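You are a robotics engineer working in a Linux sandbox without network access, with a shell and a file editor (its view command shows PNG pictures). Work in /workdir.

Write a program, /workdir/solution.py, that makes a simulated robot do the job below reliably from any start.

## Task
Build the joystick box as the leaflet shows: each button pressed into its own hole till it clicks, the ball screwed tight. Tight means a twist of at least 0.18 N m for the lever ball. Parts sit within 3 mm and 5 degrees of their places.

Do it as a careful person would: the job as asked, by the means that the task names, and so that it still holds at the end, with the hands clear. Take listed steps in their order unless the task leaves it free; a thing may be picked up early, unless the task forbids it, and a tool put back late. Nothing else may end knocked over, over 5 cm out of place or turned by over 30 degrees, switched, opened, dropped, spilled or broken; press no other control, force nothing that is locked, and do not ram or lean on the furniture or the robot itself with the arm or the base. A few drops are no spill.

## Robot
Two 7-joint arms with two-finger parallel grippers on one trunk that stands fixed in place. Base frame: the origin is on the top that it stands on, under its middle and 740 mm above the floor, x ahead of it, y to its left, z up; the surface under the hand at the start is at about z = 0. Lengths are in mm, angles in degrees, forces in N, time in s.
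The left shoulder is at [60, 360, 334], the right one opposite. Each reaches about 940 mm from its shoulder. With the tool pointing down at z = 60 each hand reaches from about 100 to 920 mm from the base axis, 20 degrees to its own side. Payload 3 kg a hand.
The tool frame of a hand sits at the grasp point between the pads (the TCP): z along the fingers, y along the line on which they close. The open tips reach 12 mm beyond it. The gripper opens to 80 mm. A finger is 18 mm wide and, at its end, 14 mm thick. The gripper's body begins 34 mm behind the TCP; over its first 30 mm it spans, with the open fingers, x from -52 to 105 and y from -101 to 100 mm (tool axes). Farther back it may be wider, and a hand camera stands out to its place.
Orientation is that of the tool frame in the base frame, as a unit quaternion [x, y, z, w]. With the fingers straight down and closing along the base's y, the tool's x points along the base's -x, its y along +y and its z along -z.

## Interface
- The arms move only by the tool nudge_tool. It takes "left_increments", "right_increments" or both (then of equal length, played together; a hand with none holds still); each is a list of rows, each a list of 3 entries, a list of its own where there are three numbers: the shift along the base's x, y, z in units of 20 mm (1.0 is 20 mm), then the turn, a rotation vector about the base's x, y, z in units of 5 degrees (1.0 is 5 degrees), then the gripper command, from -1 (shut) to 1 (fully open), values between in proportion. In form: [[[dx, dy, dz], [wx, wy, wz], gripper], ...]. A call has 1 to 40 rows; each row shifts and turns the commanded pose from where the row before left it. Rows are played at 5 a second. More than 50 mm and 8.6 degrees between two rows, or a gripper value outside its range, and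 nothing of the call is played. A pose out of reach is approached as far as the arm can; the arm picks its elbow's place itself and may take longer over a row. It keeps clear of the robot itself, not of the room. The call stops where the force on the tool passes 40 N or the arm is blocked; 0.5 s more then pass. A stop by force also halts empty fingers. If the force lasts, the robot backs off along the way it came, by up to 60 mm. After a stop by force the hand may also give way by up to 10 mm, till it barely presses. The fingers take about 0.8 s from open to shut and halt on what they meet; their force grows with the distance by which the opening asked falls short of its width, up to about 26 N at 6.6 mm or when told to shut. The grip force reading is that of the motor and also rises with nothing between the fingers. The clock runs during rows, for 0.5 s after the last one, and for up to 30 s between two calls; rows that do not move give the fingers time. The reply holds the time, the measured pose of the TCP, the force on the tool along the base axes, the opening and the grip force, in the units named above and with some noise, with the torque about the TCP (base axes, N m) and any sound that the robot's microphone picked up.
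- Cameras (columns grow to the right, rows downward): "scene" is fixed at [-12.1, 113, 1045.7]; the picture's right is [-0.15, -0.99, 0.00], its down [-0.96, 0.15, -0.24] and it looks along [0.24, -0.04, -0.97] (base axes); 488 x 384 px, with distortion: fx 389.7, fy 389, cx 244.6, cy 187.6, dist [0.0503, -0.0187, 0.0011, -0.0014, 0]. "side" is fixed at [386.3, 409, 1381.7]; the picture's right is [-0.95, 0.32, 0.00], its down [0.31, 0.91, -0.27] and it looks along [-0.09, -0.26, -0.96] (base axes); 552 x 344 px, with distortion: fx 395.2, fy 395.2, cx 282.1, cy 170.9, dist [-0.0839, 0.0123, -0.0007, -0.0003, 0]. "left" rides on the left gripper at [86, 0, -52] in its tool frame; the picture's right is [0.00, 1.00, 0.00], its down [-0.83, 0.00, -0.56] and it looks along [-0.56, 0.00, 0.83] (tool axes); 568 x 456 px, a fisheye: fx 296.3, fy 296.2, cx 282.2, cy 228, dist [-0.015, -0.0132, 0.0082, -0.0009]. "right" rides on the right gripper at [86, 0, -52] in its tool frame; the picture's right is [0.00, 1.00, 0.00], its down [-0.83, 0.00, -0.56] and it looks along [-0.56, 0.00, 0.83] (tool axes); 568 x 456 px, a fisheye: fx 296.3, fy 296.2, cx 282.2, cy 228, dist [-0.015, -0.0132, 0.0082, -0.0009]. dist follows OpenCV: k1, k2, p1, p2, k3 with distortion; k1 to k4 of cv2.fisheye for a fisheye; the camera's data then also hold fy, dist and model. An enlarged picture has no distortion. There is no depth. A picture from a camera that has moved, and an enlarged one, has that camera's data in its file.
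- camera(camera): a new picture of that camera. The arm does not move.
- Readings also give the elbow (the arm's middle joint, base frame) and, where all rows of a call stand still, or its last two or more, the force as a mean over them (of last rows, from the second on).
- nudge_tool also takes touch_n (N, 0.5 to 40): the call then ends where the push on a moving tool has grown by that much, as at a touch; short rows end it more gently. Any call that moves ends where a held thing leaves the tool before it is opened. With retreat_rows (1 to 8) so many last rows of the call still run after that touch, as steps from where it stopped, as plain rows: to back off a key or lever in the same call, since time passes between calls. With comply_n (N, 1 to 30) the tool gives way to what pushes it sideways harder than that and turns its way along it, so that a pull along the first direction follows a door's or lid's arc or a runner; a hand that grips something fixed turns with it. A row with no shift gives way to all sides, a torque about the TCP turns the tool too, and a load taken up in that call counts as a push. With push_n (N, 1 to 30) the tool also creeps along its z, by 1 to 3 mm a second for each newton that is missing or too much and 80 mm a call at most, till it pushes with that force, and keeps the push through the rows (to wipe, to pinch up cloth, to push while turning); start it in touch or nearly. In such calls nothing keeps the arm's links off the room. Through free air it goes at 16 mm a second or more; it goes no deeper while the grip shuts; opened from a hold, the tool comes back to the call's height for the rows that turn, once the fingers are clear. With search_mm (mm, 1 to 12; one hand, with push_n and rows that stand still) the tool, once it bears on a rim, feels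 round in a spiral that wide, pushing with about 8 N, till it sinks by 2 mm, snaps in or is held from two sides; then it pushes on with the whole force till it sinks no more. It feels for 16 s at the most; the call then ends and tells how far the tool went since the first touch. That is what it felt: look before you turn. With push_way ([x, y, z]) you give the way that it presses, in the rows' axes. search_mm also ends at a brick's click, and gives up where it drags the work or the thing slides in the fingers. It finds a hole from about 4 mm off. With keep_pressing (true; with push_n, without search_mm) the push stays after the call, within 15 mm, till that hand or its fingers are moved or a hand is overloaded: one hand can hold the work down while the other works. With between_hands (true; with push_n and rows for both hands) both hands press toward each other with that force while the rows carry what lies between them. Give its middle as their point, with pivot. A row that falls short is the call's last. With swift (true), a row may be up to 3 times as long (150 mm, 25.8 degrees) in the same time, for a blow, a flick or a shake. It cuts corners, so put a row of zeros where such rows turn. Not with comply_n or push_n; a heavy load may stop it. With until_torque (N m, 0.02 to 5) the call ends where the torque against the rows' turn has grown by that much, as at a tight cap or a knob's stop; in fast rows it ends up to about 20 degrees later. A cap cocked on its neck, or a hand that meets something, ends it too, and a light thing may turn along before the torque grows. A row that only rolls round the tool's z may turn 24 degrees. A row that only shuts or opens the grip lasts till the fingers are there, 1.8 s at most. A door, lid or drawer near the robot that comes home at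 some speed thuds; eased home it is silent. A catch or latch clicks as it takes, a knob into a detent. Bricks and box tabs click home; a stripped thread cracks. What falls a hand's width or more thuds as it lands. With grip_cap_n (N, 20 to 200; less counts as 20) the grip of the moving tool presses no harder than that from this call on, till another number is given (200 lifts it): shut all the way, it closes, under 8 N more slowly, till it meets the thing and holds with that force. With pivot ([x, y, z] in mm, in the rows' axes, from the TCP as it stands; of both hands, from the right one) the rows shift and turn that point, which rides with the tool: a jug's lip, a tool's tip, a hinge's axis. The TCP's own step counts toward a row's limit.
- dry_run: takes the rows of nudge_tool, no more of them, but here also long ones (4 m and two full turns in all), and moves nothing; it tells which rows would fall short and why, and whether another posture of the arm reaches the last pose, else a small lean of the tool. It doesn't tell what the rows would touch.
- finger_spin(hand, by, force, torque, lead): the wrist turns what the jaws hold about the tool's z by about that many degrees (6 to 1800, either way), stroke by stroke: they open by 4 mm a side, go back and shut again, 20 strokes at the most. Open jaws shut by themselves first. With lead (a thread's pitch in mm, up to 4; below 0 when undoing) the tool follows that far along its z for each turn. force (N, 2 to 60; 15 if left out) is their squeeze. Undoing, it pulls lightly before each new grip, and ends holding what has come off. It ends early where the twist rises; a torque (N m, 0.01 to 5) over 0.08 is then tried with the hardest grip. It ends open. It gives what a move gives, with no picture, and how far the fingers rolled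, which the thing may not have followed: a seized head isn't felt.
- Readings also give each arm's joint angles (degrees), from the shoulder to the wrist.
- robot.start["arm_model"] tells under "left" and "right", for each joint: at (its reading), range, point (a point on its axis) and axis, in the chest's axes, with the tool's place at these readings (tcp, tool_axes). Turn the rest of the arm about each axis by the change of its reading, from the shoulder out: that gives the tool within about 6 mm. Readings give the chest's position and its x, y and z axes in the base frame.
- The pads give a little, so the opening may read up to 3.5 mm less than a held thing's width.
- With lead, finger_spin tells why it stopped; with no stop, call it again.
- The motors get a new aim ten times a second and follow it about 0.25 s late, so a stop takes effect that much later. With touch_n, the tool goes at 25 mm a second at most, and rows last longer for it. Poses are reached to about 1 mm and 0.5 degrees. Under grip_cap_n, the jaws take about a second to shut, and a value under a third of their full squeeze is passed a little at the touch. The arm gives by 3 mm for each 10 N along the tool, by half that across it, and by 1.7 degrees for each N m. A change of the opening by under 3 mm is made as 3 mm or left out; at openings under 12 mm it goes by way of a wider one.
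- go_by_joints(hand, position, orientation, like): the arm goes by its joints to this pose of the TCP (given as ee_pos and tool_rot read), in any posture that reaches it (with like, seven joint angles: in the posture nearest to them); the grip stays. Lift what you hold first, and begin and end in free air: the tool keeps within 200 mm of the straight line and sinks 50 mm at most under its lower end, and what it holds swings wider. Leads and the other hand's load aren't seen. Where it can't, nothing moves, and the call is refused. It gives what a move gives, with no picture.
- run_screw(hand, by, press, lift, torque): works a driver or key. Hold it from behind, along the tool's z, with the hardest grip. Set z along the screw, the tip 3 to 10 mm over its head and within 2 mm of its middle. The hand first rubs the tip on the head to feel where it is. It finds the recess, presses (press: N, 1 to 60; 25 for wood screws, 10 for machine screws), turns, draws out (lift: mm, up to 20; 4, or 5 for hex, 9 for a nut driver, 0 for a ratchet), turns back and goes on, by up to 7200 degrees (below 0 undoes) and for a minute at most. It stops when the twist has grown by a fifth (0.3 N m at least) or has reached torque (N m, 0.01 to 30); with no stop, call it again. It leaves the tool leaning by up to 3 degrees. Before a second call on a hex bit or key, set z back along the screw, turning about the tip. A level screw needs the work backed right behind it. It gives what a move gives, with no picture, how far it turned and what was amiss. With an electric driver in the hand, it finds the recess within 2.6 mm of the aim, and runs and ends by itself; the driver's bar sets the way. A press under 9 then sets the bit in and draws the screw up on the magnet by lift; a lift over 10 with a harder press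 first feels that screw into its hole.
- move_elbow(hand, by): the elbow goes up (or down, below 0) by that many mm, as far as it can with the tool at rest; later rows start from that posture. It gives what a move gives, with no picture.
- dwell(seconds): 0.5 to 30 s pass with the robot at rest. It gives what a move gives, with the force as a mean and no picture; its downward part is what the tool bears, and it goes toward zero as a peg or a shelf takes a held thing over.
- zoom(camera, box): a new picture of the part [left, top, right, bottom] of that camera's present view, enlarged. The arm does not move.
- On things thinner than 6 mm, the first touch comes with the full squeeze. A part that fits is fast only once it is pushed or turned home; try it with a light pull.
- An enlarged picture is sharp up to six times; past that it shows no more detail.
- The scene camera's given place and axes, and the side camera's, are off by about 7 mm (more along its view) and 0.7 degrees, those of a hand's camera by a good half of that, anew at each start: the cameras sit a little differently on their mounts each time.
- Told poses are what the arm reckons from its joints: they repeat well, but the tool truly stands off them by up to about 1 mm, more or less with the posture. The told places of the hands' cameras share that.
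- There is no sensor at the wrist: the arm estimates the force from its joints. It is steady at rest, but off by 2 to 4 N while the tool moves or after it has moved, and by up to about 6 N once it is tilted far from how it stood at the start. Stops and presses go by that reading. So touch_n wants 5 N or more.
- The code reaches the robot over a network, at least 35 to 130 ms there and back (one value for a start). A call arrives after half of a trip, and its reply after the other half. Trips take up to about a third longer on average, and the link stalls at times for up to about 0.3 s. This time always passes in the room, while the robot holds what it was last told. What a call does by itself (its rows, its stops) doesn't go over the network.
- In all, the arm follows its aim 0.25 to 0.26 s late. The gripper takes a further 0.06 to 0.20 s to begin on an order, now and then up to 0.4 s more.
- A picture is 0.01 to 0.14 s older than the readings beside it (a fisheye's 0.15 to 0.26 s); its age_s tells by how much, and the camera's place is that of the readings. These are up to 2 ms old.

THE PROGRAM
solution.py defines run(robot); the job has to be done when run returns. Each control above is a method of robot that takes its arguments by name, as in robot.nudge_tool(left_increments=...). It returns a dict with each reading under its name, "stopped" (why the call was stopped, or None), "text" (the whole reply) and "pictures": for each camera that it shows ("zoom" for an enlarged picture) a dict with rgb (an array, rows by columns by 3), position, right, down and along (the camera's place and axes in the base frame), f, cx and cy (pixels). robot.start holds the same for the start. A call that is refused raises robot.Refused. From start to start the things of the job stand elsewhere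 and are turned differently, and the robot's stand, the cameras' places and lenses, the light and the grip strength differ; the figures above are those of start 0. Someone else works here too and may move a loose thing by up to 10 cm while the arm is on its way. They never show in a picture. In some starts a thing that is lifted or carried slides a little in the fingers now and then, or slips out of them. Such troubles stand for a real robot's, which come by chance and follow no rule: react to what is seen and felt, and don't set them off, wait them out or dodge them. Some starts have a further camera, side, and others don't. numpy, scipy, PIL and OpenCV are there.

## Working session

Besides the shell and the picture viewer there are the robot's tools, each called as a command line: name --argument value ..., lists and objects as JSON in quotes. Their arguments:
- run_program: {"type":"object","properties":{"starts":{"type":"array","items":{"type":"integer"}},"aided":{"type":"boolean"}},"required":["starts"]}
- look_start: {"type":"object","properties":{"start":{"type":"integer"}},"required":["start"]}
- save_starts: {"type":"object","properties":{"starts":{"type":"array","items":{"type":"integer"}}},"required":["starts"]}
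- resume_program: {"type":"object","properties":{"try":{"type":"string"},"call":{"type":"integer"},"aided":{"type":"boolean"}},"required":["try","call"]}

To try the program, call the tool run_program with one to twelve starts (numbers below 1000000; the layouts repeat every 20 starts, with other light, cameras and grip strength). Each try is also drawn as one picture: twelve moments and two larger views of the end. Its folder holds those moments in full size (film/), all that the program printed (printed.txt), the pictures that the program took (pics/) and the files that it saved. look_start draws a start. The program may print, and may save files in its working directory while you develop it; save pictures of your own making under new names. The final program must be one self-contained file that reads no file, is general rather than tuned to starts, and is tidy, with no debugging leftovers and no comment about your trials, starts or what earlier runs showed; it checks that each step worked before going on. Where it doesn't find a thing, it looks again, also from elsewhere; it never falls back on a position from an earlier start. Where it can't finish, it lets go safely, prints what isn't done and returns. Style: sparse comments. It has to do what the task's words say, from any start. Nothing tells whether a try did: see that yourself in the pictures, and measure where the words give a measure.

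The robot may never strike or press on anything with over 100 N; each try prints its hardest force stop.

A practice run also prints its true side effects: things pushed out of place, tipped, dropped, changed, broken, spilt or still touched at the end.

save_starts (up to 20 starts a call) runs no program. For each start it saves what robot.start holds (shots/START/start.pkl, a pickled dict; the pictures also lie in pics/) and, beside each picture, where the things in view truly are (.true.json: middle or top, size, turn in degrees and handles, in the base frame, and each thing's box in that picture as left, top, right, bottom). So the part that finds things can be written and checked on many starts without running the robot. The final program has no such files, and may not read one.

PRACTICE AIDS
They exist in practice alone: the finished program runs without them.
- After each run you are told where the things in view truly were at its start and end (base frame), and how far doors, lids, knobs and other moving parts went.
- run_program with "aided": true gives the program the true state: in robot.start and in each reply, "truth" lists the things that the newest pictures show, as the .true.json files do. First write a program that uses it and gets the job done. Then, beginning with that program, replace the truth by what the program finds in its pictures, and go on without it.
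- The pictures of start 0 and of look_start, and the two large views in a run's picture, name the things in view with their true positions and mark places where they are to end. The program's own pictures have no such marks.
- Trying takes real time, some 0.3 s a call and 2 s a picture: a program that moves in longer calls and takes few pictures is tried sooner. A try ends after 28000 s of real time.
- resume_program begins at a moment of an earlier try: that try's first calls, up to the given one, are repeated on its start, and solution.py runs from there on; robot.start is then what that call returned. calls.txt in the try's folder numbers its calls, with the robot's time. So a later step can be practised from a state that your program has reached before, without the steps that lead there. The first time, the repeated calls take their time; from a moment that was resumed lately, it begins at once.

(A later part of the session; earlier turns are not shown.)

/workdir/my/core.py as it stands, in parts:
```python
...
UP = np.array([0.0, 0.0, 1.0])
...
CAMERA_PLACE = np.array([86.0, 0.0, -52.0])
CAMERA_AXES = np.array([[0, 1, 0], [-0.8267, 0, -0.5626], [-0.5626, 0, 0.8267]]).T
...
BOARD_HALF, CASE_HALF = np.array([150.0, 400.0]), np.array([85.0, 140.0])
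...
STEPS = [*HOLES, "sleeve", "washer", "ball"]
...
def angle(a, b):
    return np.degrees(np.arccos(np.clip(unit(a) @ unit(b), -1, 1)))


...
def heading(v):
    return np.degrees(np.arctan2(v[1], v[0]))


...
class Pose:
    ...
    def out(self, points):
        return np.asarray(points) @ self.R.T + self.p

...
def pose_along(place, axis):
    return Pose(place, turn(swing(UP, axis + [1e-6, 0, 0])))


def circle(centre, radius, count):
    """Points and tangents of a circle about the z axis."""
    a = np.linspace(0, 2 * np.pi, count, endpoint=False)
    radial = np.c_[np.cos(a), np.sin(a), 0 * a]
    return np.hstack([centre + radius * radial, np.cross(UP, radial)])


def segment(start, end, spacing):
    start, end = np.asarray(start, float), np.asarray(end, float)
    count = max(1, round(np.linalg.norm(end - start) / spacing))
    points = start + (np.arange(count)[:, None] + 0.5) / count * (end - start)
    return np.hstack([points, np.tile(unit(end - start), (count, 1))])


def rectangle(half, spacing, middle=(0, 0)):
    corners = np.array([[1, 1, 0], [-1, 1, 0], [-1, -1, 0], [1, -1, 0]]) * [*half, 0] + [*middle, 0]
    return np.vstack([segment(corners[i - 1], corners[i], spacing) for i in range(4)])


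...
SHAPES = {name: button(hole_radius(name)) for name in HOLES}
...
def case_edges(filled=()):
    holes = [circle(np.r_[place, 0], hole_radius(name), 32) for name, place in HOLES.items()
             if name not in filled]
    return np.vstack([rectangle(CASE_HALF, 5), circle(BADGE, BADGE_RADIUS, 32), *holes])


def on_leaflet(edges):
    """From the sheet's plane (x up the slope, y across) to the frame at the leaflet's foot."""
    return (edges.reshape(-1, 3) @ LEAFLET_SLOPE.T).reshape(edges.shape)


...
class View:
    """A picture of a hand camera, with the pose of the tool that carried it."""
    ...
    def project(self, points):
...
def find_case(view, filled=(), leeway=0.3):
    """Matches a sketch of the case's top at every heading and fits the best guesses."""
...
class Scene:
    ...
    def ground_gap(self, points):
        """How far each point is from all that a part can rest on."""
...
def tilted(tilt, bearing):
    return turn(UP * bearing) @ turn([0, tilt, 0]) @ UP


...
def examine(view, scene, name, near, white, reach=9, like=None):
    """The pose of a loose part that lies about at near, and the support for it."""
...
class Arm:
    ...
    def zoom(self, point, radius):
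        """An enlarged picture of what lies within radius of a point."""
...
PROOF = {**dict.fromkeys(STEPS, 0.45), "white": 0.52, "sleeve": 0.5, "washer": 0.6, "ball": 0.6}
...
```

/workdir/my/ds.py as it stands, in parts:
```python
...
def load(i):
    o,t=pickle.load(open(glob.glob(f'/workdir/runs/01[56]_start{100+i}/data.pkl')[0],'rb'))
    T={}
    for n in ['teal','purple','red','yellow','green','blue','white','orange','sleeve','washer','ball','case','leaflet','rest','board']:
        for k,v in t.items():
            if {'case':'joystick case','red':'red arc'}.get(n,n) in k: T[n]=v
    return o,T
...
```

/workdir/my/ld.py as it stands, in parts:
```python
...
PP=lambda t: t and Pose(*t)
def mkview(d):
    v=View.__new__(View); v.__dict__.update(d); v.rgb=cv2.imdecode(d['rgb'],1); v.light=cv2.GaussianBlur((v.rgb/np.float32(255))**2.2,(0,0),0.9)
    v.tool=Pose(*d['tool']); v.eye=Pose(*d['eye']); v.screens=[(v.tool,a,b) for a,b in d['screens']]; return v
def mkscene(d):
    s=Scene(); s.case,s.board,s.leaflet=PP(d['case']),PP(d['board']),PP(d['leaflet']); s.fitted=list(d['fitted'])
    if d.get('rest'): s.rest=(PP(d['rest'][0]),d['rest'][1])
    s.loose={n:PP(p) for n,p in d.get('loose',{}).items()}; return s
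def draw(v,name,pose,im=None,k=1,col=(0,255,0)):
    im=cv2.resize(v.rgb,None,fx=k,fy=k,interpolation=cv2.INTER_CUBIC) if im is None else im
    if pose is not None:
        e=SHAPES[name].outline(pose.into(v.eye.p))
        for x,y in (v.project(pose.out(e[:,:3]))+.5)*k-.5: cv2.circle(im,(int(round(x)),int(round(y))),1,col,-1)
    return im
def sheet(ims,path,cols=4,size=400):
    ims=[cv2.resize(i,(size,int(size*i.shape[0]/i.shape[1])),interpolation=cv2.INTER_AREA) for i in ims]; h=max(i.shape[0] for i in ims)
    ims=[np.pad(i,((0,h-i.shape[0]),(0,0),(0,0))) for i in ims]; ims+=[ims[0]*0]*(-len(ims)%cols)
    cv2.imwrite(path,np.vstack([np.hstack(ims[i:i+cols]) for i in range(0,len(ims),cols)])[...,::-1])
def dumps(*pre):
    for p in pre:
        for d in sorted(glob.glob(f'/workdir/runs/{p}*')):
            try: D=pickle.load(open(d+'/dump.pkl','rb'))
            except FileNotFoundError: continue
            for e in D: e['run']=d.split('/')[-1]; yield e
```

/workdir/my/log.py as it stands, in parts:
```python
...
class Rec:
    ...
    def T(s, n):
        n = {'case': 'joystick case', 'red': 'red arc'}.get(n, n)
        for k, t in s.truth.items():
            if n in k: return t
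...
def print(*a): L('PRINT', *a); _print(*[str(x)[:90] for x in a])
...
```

View /tmp/h.png

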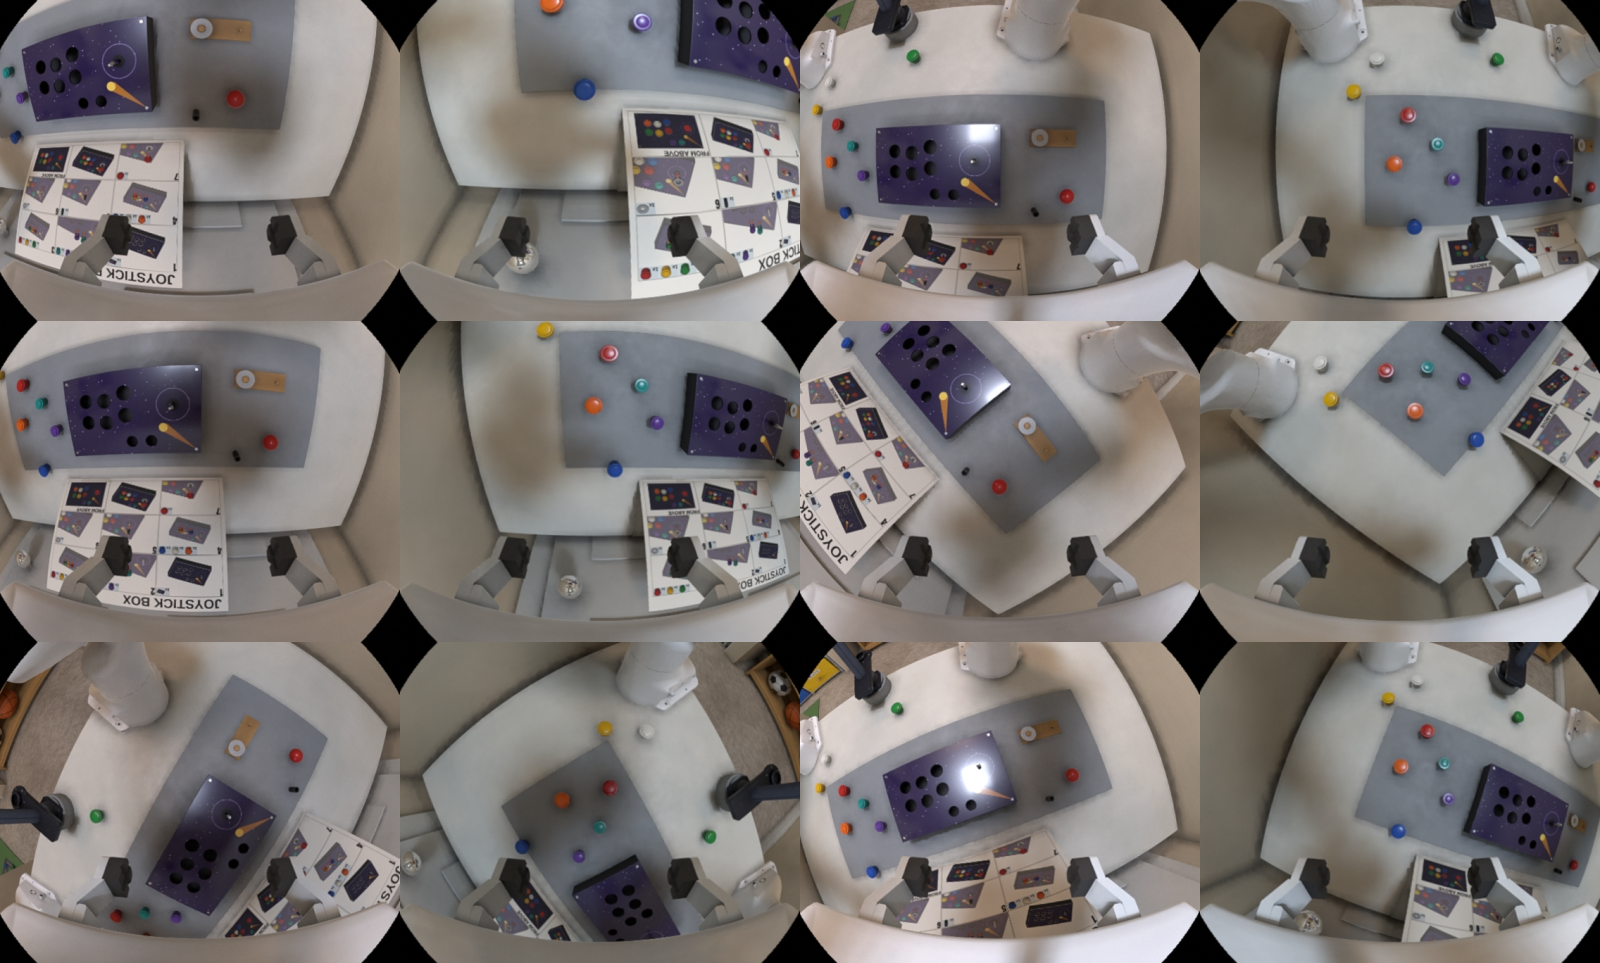

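```bash
cd /workdir/my && cat ../runs/030_start518/pics/016_left.json | head -c 700; echo; cat >> ld.py <<'E'
import json
def picview(f,mount=np.zeros(6),opening=80):
    j=json.load(open(f[:-4]+'.json')); j['rgb']=cv2.imread(f)[...,::-1].copy()
    R=np.array([j['right'],j['down'],j['along']]).T@CAMERA_AXES.T
    return View(j,np.array(j['position'])-R@CAMERA_PLACE,mount,opening)
E
python3 - <<'E'
from ld import *
fs=[f for f in sorted(glob.glob('/workdir/runs/030_start518/pics/*.png')) if ('left' in f or 'right' in f) and '000' not in f]
ims=[]
for f in fs:
    v=picview(f); c,s=find_case(v); c2,s2=find_case(v,leeway=10); print(f[-13:],c.p,heading(c.R[:,0]).round(1),round(s,2),'|',c2.p,round(s2,2))
    im=cv2.resize(v.rgb,None,fx=2,fy=2)
    for x,y in v.project(c.out(case_edges()[:,:3]))*2+.5: cv2.circle(im,(int(x),int(y)),1,(0,255,0),-1)
    ims.append(im)
sheet([ims[0],ims[2]],'/tmp/h.png',2,1000)
E
grep -h "^\[[0-9]* [0-9]*\] mount" ../runs/0[23]*/log.txt | awk '{$1="";$2="";print}' | cut -c1-70 | tail -30
```

```text
{"position": [353.0, 268.4, 457.2], "right": [0.0015, 1.0, 0.0017], "down": [0.9991, -0.0015, 0.0422], "along": [0.0422, 0.0016, -0.9991], "f": 296.3, "cx": 282.2, "cy": 228.0, "fy": 296.2, "dist": [-0.015, -0.0132, 0.0082, -0.0009], "model": "fisheye", "age_s": 0.2}
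/016_left.png [379.98 136.17  58.95] 0.4 0.37 | [381.58 130.86  45.1 ] 0.84
017_right.png [384.08 130.1   58.83] 0.0 0.59 | [383.09 135.24  50.94] 0.85
/029_left.png [384.89 137.87  58.93] -0.0 0.35 | [387.38 132.69  46.25] 0.88
030_right.png [386.98 130.09  58.81] -0.0 0.57 | [386.84 134.54  51.72] 0.86
/047_left.png [382.17 140.72  58.93] 0.3 0.46 | [384.05 134.01  46.55] 0.89
048_right.png [381.88 101.83  58.99] -179.9 0.48 | [382.87 104.31  54.45] 0.48
/070_left.png [377.63 138.93  58.96] 1.3 0.37 | [380.9  134.    44.66] 0.88
071_right.png [383.95 112.28  58.99] -180.0 0.28 | [384.   114.67  52.75] 0.36
/078_left.png [382.08 137.58  58.93] -1.2 0.42 | [379.31 132.95  45.6 ] 0.8
079_right.png [385.59 130.44  58.83] 0.0 0.6 | [382.85 133.74  51.41] 0.82
  mount [ 2.5 3.9 -1.4 -0.2 -0.1 0.5] [0.7 0.6 4.3] [91. 91. 93.]
  mount [-2.2 0.2 3.3 0. -0.5 -0.1] [0.1 0.6 4. ] [93. 94. 89.]
  mount [-0.9 2. -1.8 -0.2 -0.1 -0.2] [ 0. -0. 4.3] [92. 93. 91.]
  mount [-3. -1.3 7.2 0. -0.3 -0.1] [0.2 0.1 4. ] [92. 94. 86.]
  mount [-3.2 -0.8 4. 0.1 0.1 -0.1] [0.1 0.3 4.1] [93. 93. 90.]
  mount [ 0.3 -2.1 -1.5 -0. -0.4 -0.4] [0. 0.1 3.9] [92. 94. 86.]
  mount [ 2.4 -2.4 -4.5 -0.3 -0. 0. ] [-0.3 0.1 3.8] [93. 94. 92.]
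  mount [ 0.1 2.7 3.6 -0.5 -0.4 -0.4] [-0.2 0.3 3.9] [92. 94. 86.]
  mount [-1.7 2.5 8.4 0.1 0.2 0.4] [0.6 0.1 4. ] [92. 93. 93.]
  mount [ 0.1 2.9 -7.7 -0.2 -0.4 0. ] [-0.2 -0.3 3.5] [91. 94. 89.]
  mount [-0.7 0.9 3.3 -0.1 -0.1 0.2] [-0. -0.2 4.2] [93. 93. 92.]
  mount [-0.3 0.2 -1.9 -0.1 -0.4 -0.6] [ 0. -0.3 3.7] [92. 94. 89.]
  mount [-1.9 2.5 2.9 -0.3 -0.1 0.3] [0.2 0.2 4.2] [93. 94. 93.]
  mount [ 6.3 -0. 0.6 -0. 0.2 0.4] [0.2 0. 4.2] [92. 94. 90.]
  mount [-4.6 -3.6 2.2 0.1 0.2 -0.2] [ 0.2 -0.1 4.2] [92. 94. 92.]
  mount [-3.8 0. 3.8 0.1 0. 0.1] [-0.2 -0.1 3.9] [93. 94. 88.]
  mount [-5. 2.5 1. -0. -0.3 -0.2] [-0.3 -0.3 3.6] [93. 93. 90.]
  mount [ 0.9 -1.8 1.2 -0.3 0.1 0.6] [-0.4 0.3 4.1] [77. 94. 90.]
  mount [-1.7 4.4 4.3 -0.3 0.2 -0.1] [-0.1 0.2 3.7] [91. 93. 91.]
  mount [-8. 0.4 6.8 0.2 0.4 0.1] [0. 0.5 3.9] [92. 94. 87.]
  mount [ 5.4 -0.2 -4.9 -0.5 -0.1 0.3] [0.1 0. 3.7] [92. 94. 91.]
  mount [ 2.7 0.3 3.7 -0.3 0.2 0.5] [-0.2 -0.3 3.9] [92. 94. 88.]
  mount [ 1. 1.2 -4.9 -0. -0.1 0.4] [ 0.2 -0.1 3.9] [93. 94. 92.]
  mount [-1. 6.3 3.6 0.1 -0.2 -1.1] [ 1. -0.1 3.8] [90. 73. 88.]
  mount [-0.9 -0.2 -1.1 0. 0.3 -0. ] [ 0.2 -0.2 3.8] [93. 93. 92.]
  mount [ 5.8 -1.9 -8.8 0.8 -0.1 -0.1] [0.2 0.5 4. ] [90. 93. 89.]
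  mount [ 1.6 -1.1 -4.5 0.5 -0.2 -0.1] [0.1 0.1 3.9] [92. 94. 92.]
  mount [ 3.9 2.7 -3.6 0. 0.1 0.1] [-0.1 0.5 3.9] [92. 94. 89.]
  mount [ 2.8 3.6 -1.3 -0.2 0.1 -0.6] [-0.1 -0.4 3.8] [93. 94. 92.]
  mount [ 0.4 -5.1 5.7 0.2 -0.4 -0.2] [ 0.3 -0.2 3.9] [93. 94. 91.]
```

```bash
cd /workdir && grep -h "furniture" runs/0[23]*/log.txt | sed 's/.*furniture \[\([^]]*\)\].*/\1/; s/np.float64//g' | tr -d '() ' | tr '\n' ' ' | cut -c1-1500; echo; awk '/PICKED sleeve/{exit} {print}' runs/030_start515/log.txt | grep -E "sleeve|short|nudge|PRINT" | cut -c1-170
```

```text
0.42,0.83 0.69,0.75 0.36,0.84 0.77,0.86 0.67,0.76 0.76,0.85 0.6,0.66 0.78,0.77 0.72,0.75 0.76,0.85 0.64,0.72 0.8,0.81 0.38,0.67 0.82,0.83 0.51,0.52 0.85,0.85 0.74,0.83 0.81,0.85 0.81,0.78 0.83,0.85 0.81,0.6 0.79,0.82 0.74,0.84 0.81,0.86 0.76,0.8 0.84,0.83 0.61,0.63 0.8,0.86 0.83,0.81 0.84,0.86 0.73,0.42 0.72,0.83 0.49,0.54 0.77,0.83 0.57,0.68 0.73,0.89 0.66,0.57 0.7,0.83 0.79,0.45 0.82,0.87 0.74,0.72 0.77,0.86 0.61,0.48 0.78,0.86 0.84,0.75 0.81,0.89 0.55,0.73 0.79,0.83 0.38,0.66 0.89,0.79 0.77,0.7 0.83,0.89 0.37,0.85 0.79,0.78 0.49,0.64 0.83,0.86 0.76,0.54 0.79,0.89 0.55,0.45 0.87,0.77 0.65,0.7 0.8,0.87 0.71,0.57 0.79,0.87 0.77,0.7 0.77,0.81 0.47,0.83 0.76,0.85 0.64,0.54 0.81,0.84 

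[96 82]   examine sleeve  [536.8 242.3  20.7] tilt 72 sup 0.55 err [-4.2  1.3  7.7] 65
[122 113]   examine sleeve like [535.4 242.7  20.6] tilt 72 sup 0.31 err [-5.6  1.7  7.6] 65
[122 113]   examine sleeve  [529.  251.5  15.3] tilt 81 sup 0.56 err [-12.   10.5   2.3] 65
[132 120]   examine sleeve like [528.8 251.7  14.3] tilt 81 sup 0.57 err [-12.2  10.7   1.3] 65
[132 120]   examine sleeve  [527.8 252.2  16.9] tilt 80 sup 0.59 err [-13.2  11.2   3.9] 65
[134 124]      nudge_tool {'touch_n': 10} [526.9, 252.3, 25.6] F [-1.1, 2.6, 0.6] w 25.7 None  []
[137 129] PRINT the sleeve part was not gripped
[149 136]   examine sleeve  [537.2 253.1  21.2] tilt 70 sup 0.69 err [-9.8  2.1 14.2] 90
[171 167]   examine sleeve like [546.1 252.4  23.1] tilt 72 sup 0.41 err [-0.9  1.4 16.1] 90
[171 167]   examine sleeve  [542.  252.2  18.7] tilt 76 sup 0.52 err [-5.   1.2 11.7] 90
[185 182]   examine sleeve like [538.  252.3  11.1] tilt 76 sup 0.36 err [-9.   1.3  4.1] 90
[185 182]   examine sleeve  [536.4 252.7  16.5] tilt 89 sup 0.42 err [-10.6   1.7   9.5] 90
[185 182] PRINT the sleeve part is no longer where it was seen
[204 196]   examine sleeve  [537.3 253.4  21.5] tilt 70 sup 0.70 err [-9.7  2.4 14.5] 90
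[224 230]   examine sleeve like [545.5 251.7  22.7] tilt 75 sup 0.49 err [-1.5  0.7 15.7] 90
[224 230]   examine sleeve  [545.5 252.4  23. ] tilt 76 sup 0.50 err [-1.5  1.4 16. ] 90
[247 249]   examine sleeve like [534.8 254.8  19.8] tilt 76 sup 0.38 err [-12.2   3.8  12.8] 90
[247 249]   examine sleeve  [535.  255.2  20.8] tilt 72 sup 0.38 err [-12.    4.2  13.8] 90
[247 249] PRINT the sleeve part is no longer where it was seen
[262 261]   examine sleeve  [537.1 253.3  21.2] tilt 70 sup 0.70 err [-9.9  2.3 14.2] 90
[284 292]   examine sleeve like [546.2 252.5  23.3] tilt 73 sup 0.42 err [-0.8  1.5 16.3] 90
[284 292]   examine sleeve  [542.1 252.3  18.9] tilt 76 sup 0.53 err [-4.9  1.3 11.9] 90
[298 307]   examine sleeve like [531.7 252.7  14.6] tilt 75 sup 0.38 err [-15.3   1.7   7.6] 90
[298 307]   examine sleeve  [536.6 252.8  16.5] tilt 89 sup 0.45 err [-10.4   1.8   9.5] 90
[298 307] PRINT the sleeve part is no longer where it was seen
[317 320]   examine sleeve  [537.3 253.4  21.3] tilt 70 sup 0.69 err [-9.7  2.4 14.3] 90
[338 348]   examine sleeve like [546.2 252.6  23.1] tilt 72 sup 0.43 err [-0.8  1.6 16.1] 90
[338 348]   examine sleeve  [544.5 251.8  23.1] tilt 88 sup 0.51 err [-2.5  0.8 16.1] 90
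[354 362]   examine sleeve like [535.3 254.6  15.6] tilt 88 sup 0.43 err [-11.7   3.6   8.6] 90
[354 362]   examine sleeve  [535.3 254.6  15.7] tilt 92 sup 0.43 err [-11.7   3.6   8.7] 90
[354 362] PRINT the sleeve part is no longer where it was seen
[366 371]   examine sleeve  [537.3 253.6  21.3] tilt 70 sup 0.69 err [-9.7  2.6 14.3] 90
[388 398]   examine sleeve like [541.8 252.3  14.4] tilt 68 sup 0.50 err [-5.2  1.3  7.4] 90
[388 398]   examine sleeve  [541.3 252.4  17.4] tilt 93 sup 0.53 err [-5.7  1.4 10.4] 90
[401 406]   examine sleeve like [534.3 253.8  16.4] tilt 91 sup 0.43 err [-12.7   2.8   9.4] 90
[401 406]   examine sleeve  [530.8 262.6  13.6] tilt 79 sup 0.46 err [-16.2  11.6   6.6] 90
[401 406] PRINT the sleeve part is no longer where it was seen
[414 416]   examine sleeve  [537.3 253.2  21.2] tilt 70 sup 0.68 err [-9.7  2.2 14.2] 90
[435 445]   examine sleeve like [545.8 252.4  23.2] tilt 75 sup 0.45 err [-1.2  1.4 16.2] 90
[435 445]   examine sleeve  [545.8 252.4  23.4] tilt 76 sup 0.49 err [-1.2  1.4 16.4] 90
[435 445] PRINT the sleeve part is no longer where it was seen
[447 457]   examine sleeve  [542.4 253.3  19.4] tilt 90 sup 0.52 err [-4.6  2.3 12.4] 90
[467 482]   examine sleeve like [537.2 253.2  15.8] tilt 91 sup 0.42 err [-9.8  2.2  8.8] 90
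[467 482]   examine sleeve  [544.7 261.3   9.2] tilt 82 sup 0.47 err [-2.3 10.3  2.2] 90
[467 482] PRINT the sleeve part is no longer where it was seen
[479 490]   examine sleeve  [537.1 253.4  21.2] tilt 70 sup 0.68 err [-9.9  2.4 14.2] 90
[501 516]   examine sleeve like [540.8 252.6  14.2] tilt 73 sup 0.44 err [-6.2  1.6  7.2] 90
[501 516]   examine sleeve  [540.3 252.4  15.9] tilt 85 sup 0.58 err [-6.7  1.4  8.9] 90
[515 526]   examine sleeve like [535.  253.5  14.9] tilt 84 sup 0.44 err [-12.    2.5   7.9] 90
[515 526]   examine sleeve  [547.9 242.7   8.4] tilt 90 sup 0.52 err [ 0.9 -8.3  1.4] 90
[526 534]   examine sleeve like [544.1 242.7   7. ] tilt 90 sup 0.34 err [-2.9 -8.3 -0. ] 90
[526 534]   examine sleeve  [548.1 242.7   8.7] tilt 88 sup 0.58 err [ 1.1 -8.3  1.7] 90
[528 538]      nudge_tool {'touch_n': 10} [536.5, 243.9, 19.2] F [-2.6, 2.1, 1.0] w 25.9 None  []
```

```bash
cd /workdir/my && python3 - <<'E'
from ld import *
ims=[]
for d in dumps('030_start515'):
    if d['kind']=='close' and d['name']=='sleeve':
        v=mkview(d['view']); im=draw(v,'sleeve',PP(d['pose']))
        t=d['truth']['sleeve']; x,y=v.project(t[0]); cv2.circle(im,(int(x),int(y)),5,(255,0,0),-1)
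        cv2.putText(im,f"{d['n']} t{t[1]}",(5,40),0,1.3,(255,0,0),3); ims.append(im)
        lf=d['leaflet']
print(lf[0],heading(lf[1][:,0]),d['board'][0])
import glob
z=[f for f in sorted(glob.glob('/workdir/runs/030_start515/pics/*zoom.png'))]
print(len(ims),[f[-12:-9] for f in z][:30])
sheet(ims[:8],'/tmp/h.png',4,400)
E
```

```text
[551.06  84.83   0.15] -0.0765540075035086 [374.64  84.03   9.14]
19 ['047', '052', '058', '078', '088', '094', '004', '018', '026', '105', '106', '107', '108', '109', '110', '112', '114', '115', '117', '118', '119', '141', '152', '166', '167', '168', '170', '171', '172', '173']
```

View /tmp/h.png

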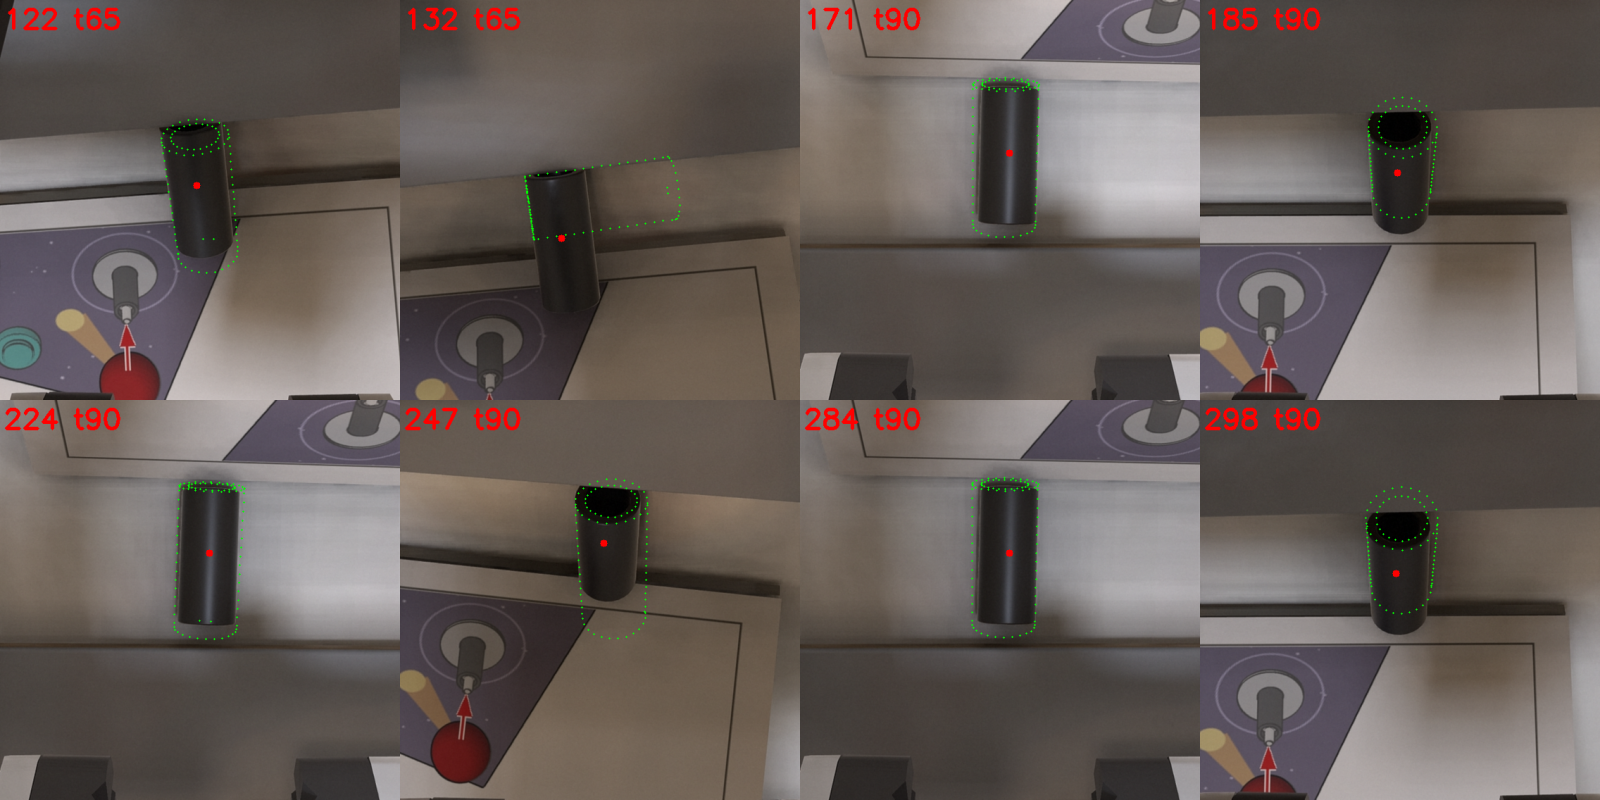

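```bash
cd /workdir/my && python3 - <<'E'
from ld import *
ims=[]
for d in dumps('030_start515'):
    if d['kind']=='close' and d['name']=='sleeve' and d['n'] in (132,171,185,247):
        v=mkview(d['view']); im=v.rgb.copy(); sc=mkscene(d); print(d['n'],v.eye.p)
        for s,col in ((6,(0,255,0)),):
            P=sc.leaflet.out(on_leaflet(segment([s,-210,0],[s,210,0],2))[:,:3])
            for x,y in v.project(P): cv2.circle(im,(int(x),int(y)),2,col,-1)
        for x,y in v.project(sc.board.out(rectangle(BOARD_HALF,2)[:,:3])): cv2.circle(im,(int(x),int(y)),2,(0,255,255),-1)
        for xx in (550,560,570):
            for x,y in v.project(segment([xx,200,0],[xx,300,0],4)[:,:3]): cv2.circle(im,(int(x),int(y)),2,(255,0,0),-1)
        ims.append(im)
sheet(ims,'/tmp/h.png',4,480)
E
python3 - <<'E'
import json,glob
for f in glob.glob('/workdir/shots/15/pics/*scene*.true.json'):
    for t in json.load(open(f)):
        if 'leaf' in t['name'] or 'sleeve' in t['name']: print(t)
E
```

```text
132 [431.01 262.8  137.34]
171 [544.99 254.11 180.63]
185 [410.75 256.56 119.07]
247 [400.67 268.23 107.64]Traceback (most recent call last):
  File "<stdin>", line 4, in <module>
TypeError: string indices must be integers, not 'str'
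```

View /tmp/h.png

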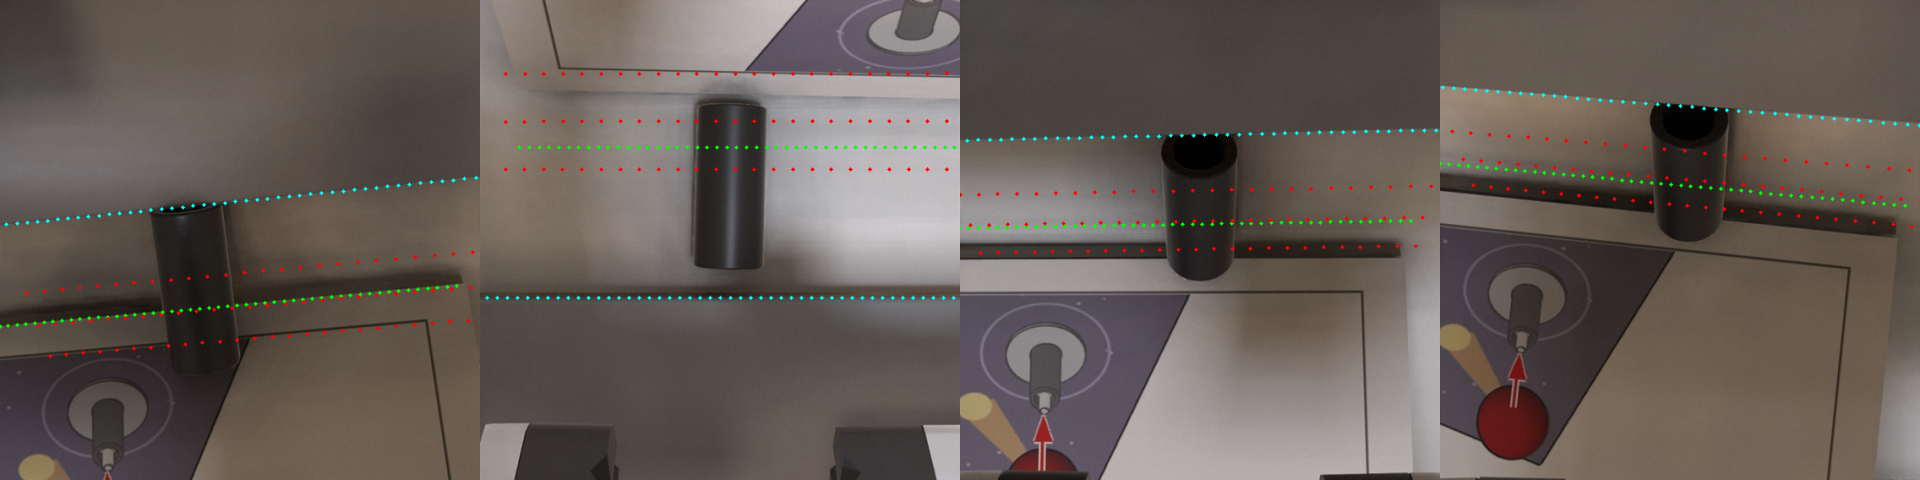

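```bash
cd /workdir/my && cat > r1.py <<'E'
# regression: full search on all saved close views
from ld import *
from multiprocessing import Pool
names=sys.argv[1].split(',') if len(sys.argv)>1 and sys.argv[1]!='all' else STEPS
def ok(d): return d['kind'] in('close','ident') and d['name'] in names and not(d['run']=='030_start515' and d['name']=='sleeve' and d['n']>140) and d['truth'][d['name']][1] is not None
D=[d for d in dumps('024','025','026','027','029','03') if ok(d)]
if len(sys.argv)>2: D=[d for d in D if d['truth'][d['name']][1] not in (0,180) or d['name']=='sleeve']
def one(d):
    v=mkview(d['view']); sc=mkscene(d); n=d['name']; near=PP(d['like']).p if d['kind']=='close' else d['near']; t,tilt=d['truth'][n]
    p,s=examine(v,sc,n,near,d['white'][d.get('arm',d['hand'])],17 if n=='white' else 9)
    a=angle(p.axis,UP); da=0 if n=='ball' else min(abs(a-tilt),abs(180-a-tilt) if n in('sleeve','washer') else 999)
    return d['run'],d['n'],d['kind'],n,np.linalg.norm(near-t)<25,s,np.linalg.norm(p.p-t),da,tilt,t
if __name__=='__main__':
    R=Pool(2).map(one,D,4); good=[r for r in R if r[4] and r[6]<3.5 and r[7]<12 and r[5]>=PROOF[r[3]]]
    print(len(R),'there',sum(r[4] for r in R),'good',len(good),'sup pct',np.percentile([r[5] for r in good],[5,25,50]))
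    for r in R:
        if r not in good if False else not any(r is g for g in good):
            if r[4] or r[5]>=PROOF[r[3]]-.05: print(r[0],r[1],r[2],r[3],'there' if r[4] else 'ABSENT',f'sup {r[5]:.2f} err {r[6]:.1f} {r[7]:.0f}deg true tilt {r[8]}',r[9])
E
time OMP_NUM_THREADS=1 python3 r1.py all x
```

```text
244 there 204 good 183 sup pct [0.65 0.76 0.81]
025_start215 361 close sleeve there sup 0.51 err 4.2 7deg true tilt 64 [541. 241.  13.]
025_start215 368 close sleeve there sup 0.54 err 11.1 11deg true tilt 64 [541. 241.  13.]
025_start215 400 close sleeve there sup 0.56 err 14.4 16deg true tilt 64 [541. 241.  13.]
027_start308 226 ident sleeve there sup 0.36 err 12.2 90deg true tilt 0 [474. 269.  25.]
027_start308 228 ident sleeve ABSENT sup 0.51 err 276.2 67deg true tilt 0 [474. 269.  25.]
027_start310 96 ident white there sup 0.36 err 6.0 83deg true tilt 83 [ 150. -130.   16.]
029_start402 639 ident white ABSENT sup 0.48 err 183.3 35deg true tilt 62 [359.  40.  71.]
029_start402 699 close white there sup 0.42 err 3.0 0deg true tilt 83 [502. 534.  16.]
029_start402 699 ident white there sup 0.42 err 3.0 0deg true tilt 83 [502. 534.  16.]
029_start402 1087 close washer there sup 0.55 err 2.4 7deg true tilt 173 [358. 292.  12.]
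029_start402 1087 ident washer there sup 0.55 err 2.4 7deg true tilt 173 [358. 292.  12.]
029_start406 1151 ident ball there sup 0.74 err 4.7 0deg true tilt 133 [551. 231.  17.]
029_start415 182 ident sleeve there sup 0.58 err 9.3 6deg true tilt 65 [541. 241.  13.]
029_start415 400 ident sleeve there sup 0.77 err 12.7 3deg true tilt 65 [541. 241.  13.]
029_start415 613 ident sleeve there sup 0.73 err 8.6 3deg true tilt 64 [541. 241.  13.]
030_start502 327 close ball there sup 0.22 err 9.7 0deg true tilt 158 [408. 598.  16.]
030_start502 327 ident ball there sup 0.22 err 9.7 0deg true tilt 158 [408. 598.  16.]
030_start506 350 close ball there sup 0.09 err 38.0 0deg true tilt 107 [ 490. -512.   17.]
030_start506 350 ident ball there sup 0.09 err 38.0 0deg true tilt 107 [ 490. -512.   17.]
030_start506 363 ident ball there sup 0.77 err 8.2 0deg true tilt 107 [ 490. -512.   17.]
030_start506 620 ident ball there sup 0.83 err 9.5 0deg true tilt 85 [ 614. -493.   17.]
030_start515 122 close sleeve there sup 0.56 err 16.1 16deg true tilt 65 [541. 241.  13.]
030_start515 132 close sleeve there sup 0.59 err 17.8 15deg true tilt 65 [541. 241.  13.]
real	1m33.611s
user	3m1.516s
sys	0m1.410s
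```

```bash
cd /workdir/my && cat > r2.py <<'E'
from ld import *
ims=[]
for d in dumps('025_start215','029_start415','030_start515'):
    if d['kind'] in('close','ident') and d['name']=='sleeve' and d['truth']['sleeve'][1] in (64,65):
        v=mkview(d['view']); sc=mkscene(d); t=d['truth']['sleeve'][0]; near=PP(d['like']).p if d['kind']=='close' else d['near']
        if np.linalg.norm(near-t)>30: continue
        W=d['white'][d.get('arm',d['hand'])]
        T=pose_along(t,tilted(65,10 if 0 else 0))
        best=max((examine(v,sc,'sleeve',t,W,4,like=pose_along(t,tilted(65,b))) for b in (-10,0,10)),key=lambda r:r[1])
        p,s=examine(v,sc,'sleeve',near,W)
        print(d['run'],d['n'],d['kind'],v.eye.p.round(),'near',near.round(),'from truth',best[0].p-t,best[0].axis,f'{best[1]:.2f} gap {sc.ground_gap(T.out(SHAPES["sleeve"].skin)).min():.1f}','| search',p.p-t,p.axis,f'{s:.2f}')
        ims.append(draw(v,'sleeve',p,draw(v,'sleeve',best[0]),col=(255,0,0)))
sheet(ims,'/tmp/h.png',5,380)
E
python3 r2.py
```

```text
025_start215 361 close [446. 227. 155.] near [537. 232.  22.] from truth [-1.45  0.24  0.64] [0.88 0.01 0.47] 0.67 gap -0.1 | search [-2.45  0.15  3.43] [0.94 0.02 0.33] 0.51
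025_start215 368 close [423. 277. 124.] near [535. 239.  23.] from truth [-0.13  0.11  0.01] [0.91 0.01 0.42] 0.58 gap -0.1 | search [ 7.91 -6.81  3.64] [0.39 0.88 0.26] 0.54
025_start215 387 close [534. 264. 175.] near [541. 244.  13.] from truth [-0.32 -0.85  0.52] [0.89 0.01 0.46] 0.80 gap -0.1 | search [ 0.15 -0.58  2.39] [ 0.97 -0.02  0.26] 0.62
025_start215 400 close [420. 257. 109.] near [541. 240.  14.] from truth [1.5  0.18 1.2 ] [0.86 0.03 0.52] 0.51 gap -0.1 | search [-10.53   9.66  -1.82] [-0.06 -0.98  0.17] 0.56
029_start415 182 ident [358. 272. 456.] near [534. 244.  20.] from truth [-1.19  0.6  -0.02] [ 0.89 -0.19  0.41] 0.46 gap -0.6 | search [-4.8   1.56  7.86] [ 0.95 -0.01  0.32] 0.58
029_start415 400 ident [ 353. -193.  459.] near [536. 232.  20.] from truth [-2.05 -1.25  1.3 ] [0.92 0.04 0.39] 0.68 gap -0.6 | search [-4.81 -8.15  8.52] [0.93 0.05 0.37] 0.77
029_start415 613 ident [ 354. -192.  459.] near [534. 230.  20.] from truth [-2.04 -2.22  1.39] [0.92 0.05 0.39] 0.67 gap -0.6 | search [-3.46 -5.9   5.28] [0.92 0.05 0.38] 0.73
029_start415 804 close [441. 264. 124.] near [538. 235.  18.] from truth [0.49 0.06 0.7 ] [0.88 0.01 0.48] 0.65 gap -0.6 | search [-0.02  0.06  0.88] [0.9  0.01 0.43] 0.58
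029_start415 812 close [438. 262. 125.] near [541. 241.  14.] from truth [0.05 0.24 0.99] [0.87 0.02 0.5 ] 0.64 gap -0.6 | search [-0.8   0.19  0.58] [ 0.92 -0.    0.38] 0.60
030_start515 122 close [412. 257. 109.] near [537. 242.  21.] from truth [-0.33  0.16 -0.12] [ 0.91 -0.    0.41] 0.59 gap -0.1 | search [-12.02  10.52   2.26] [-0.07 -0.98  0.16] 0.56
030_start515 132 close [431. 263. 137.] near [529. 252.  15.] from truth [-0.24  0.49  0.79] [0.88 0.01 0.48] 0.63 gap -0.1 | search [-13.23  11.21   3.91] [-0.07 -0.98  0.17] 0.59
```

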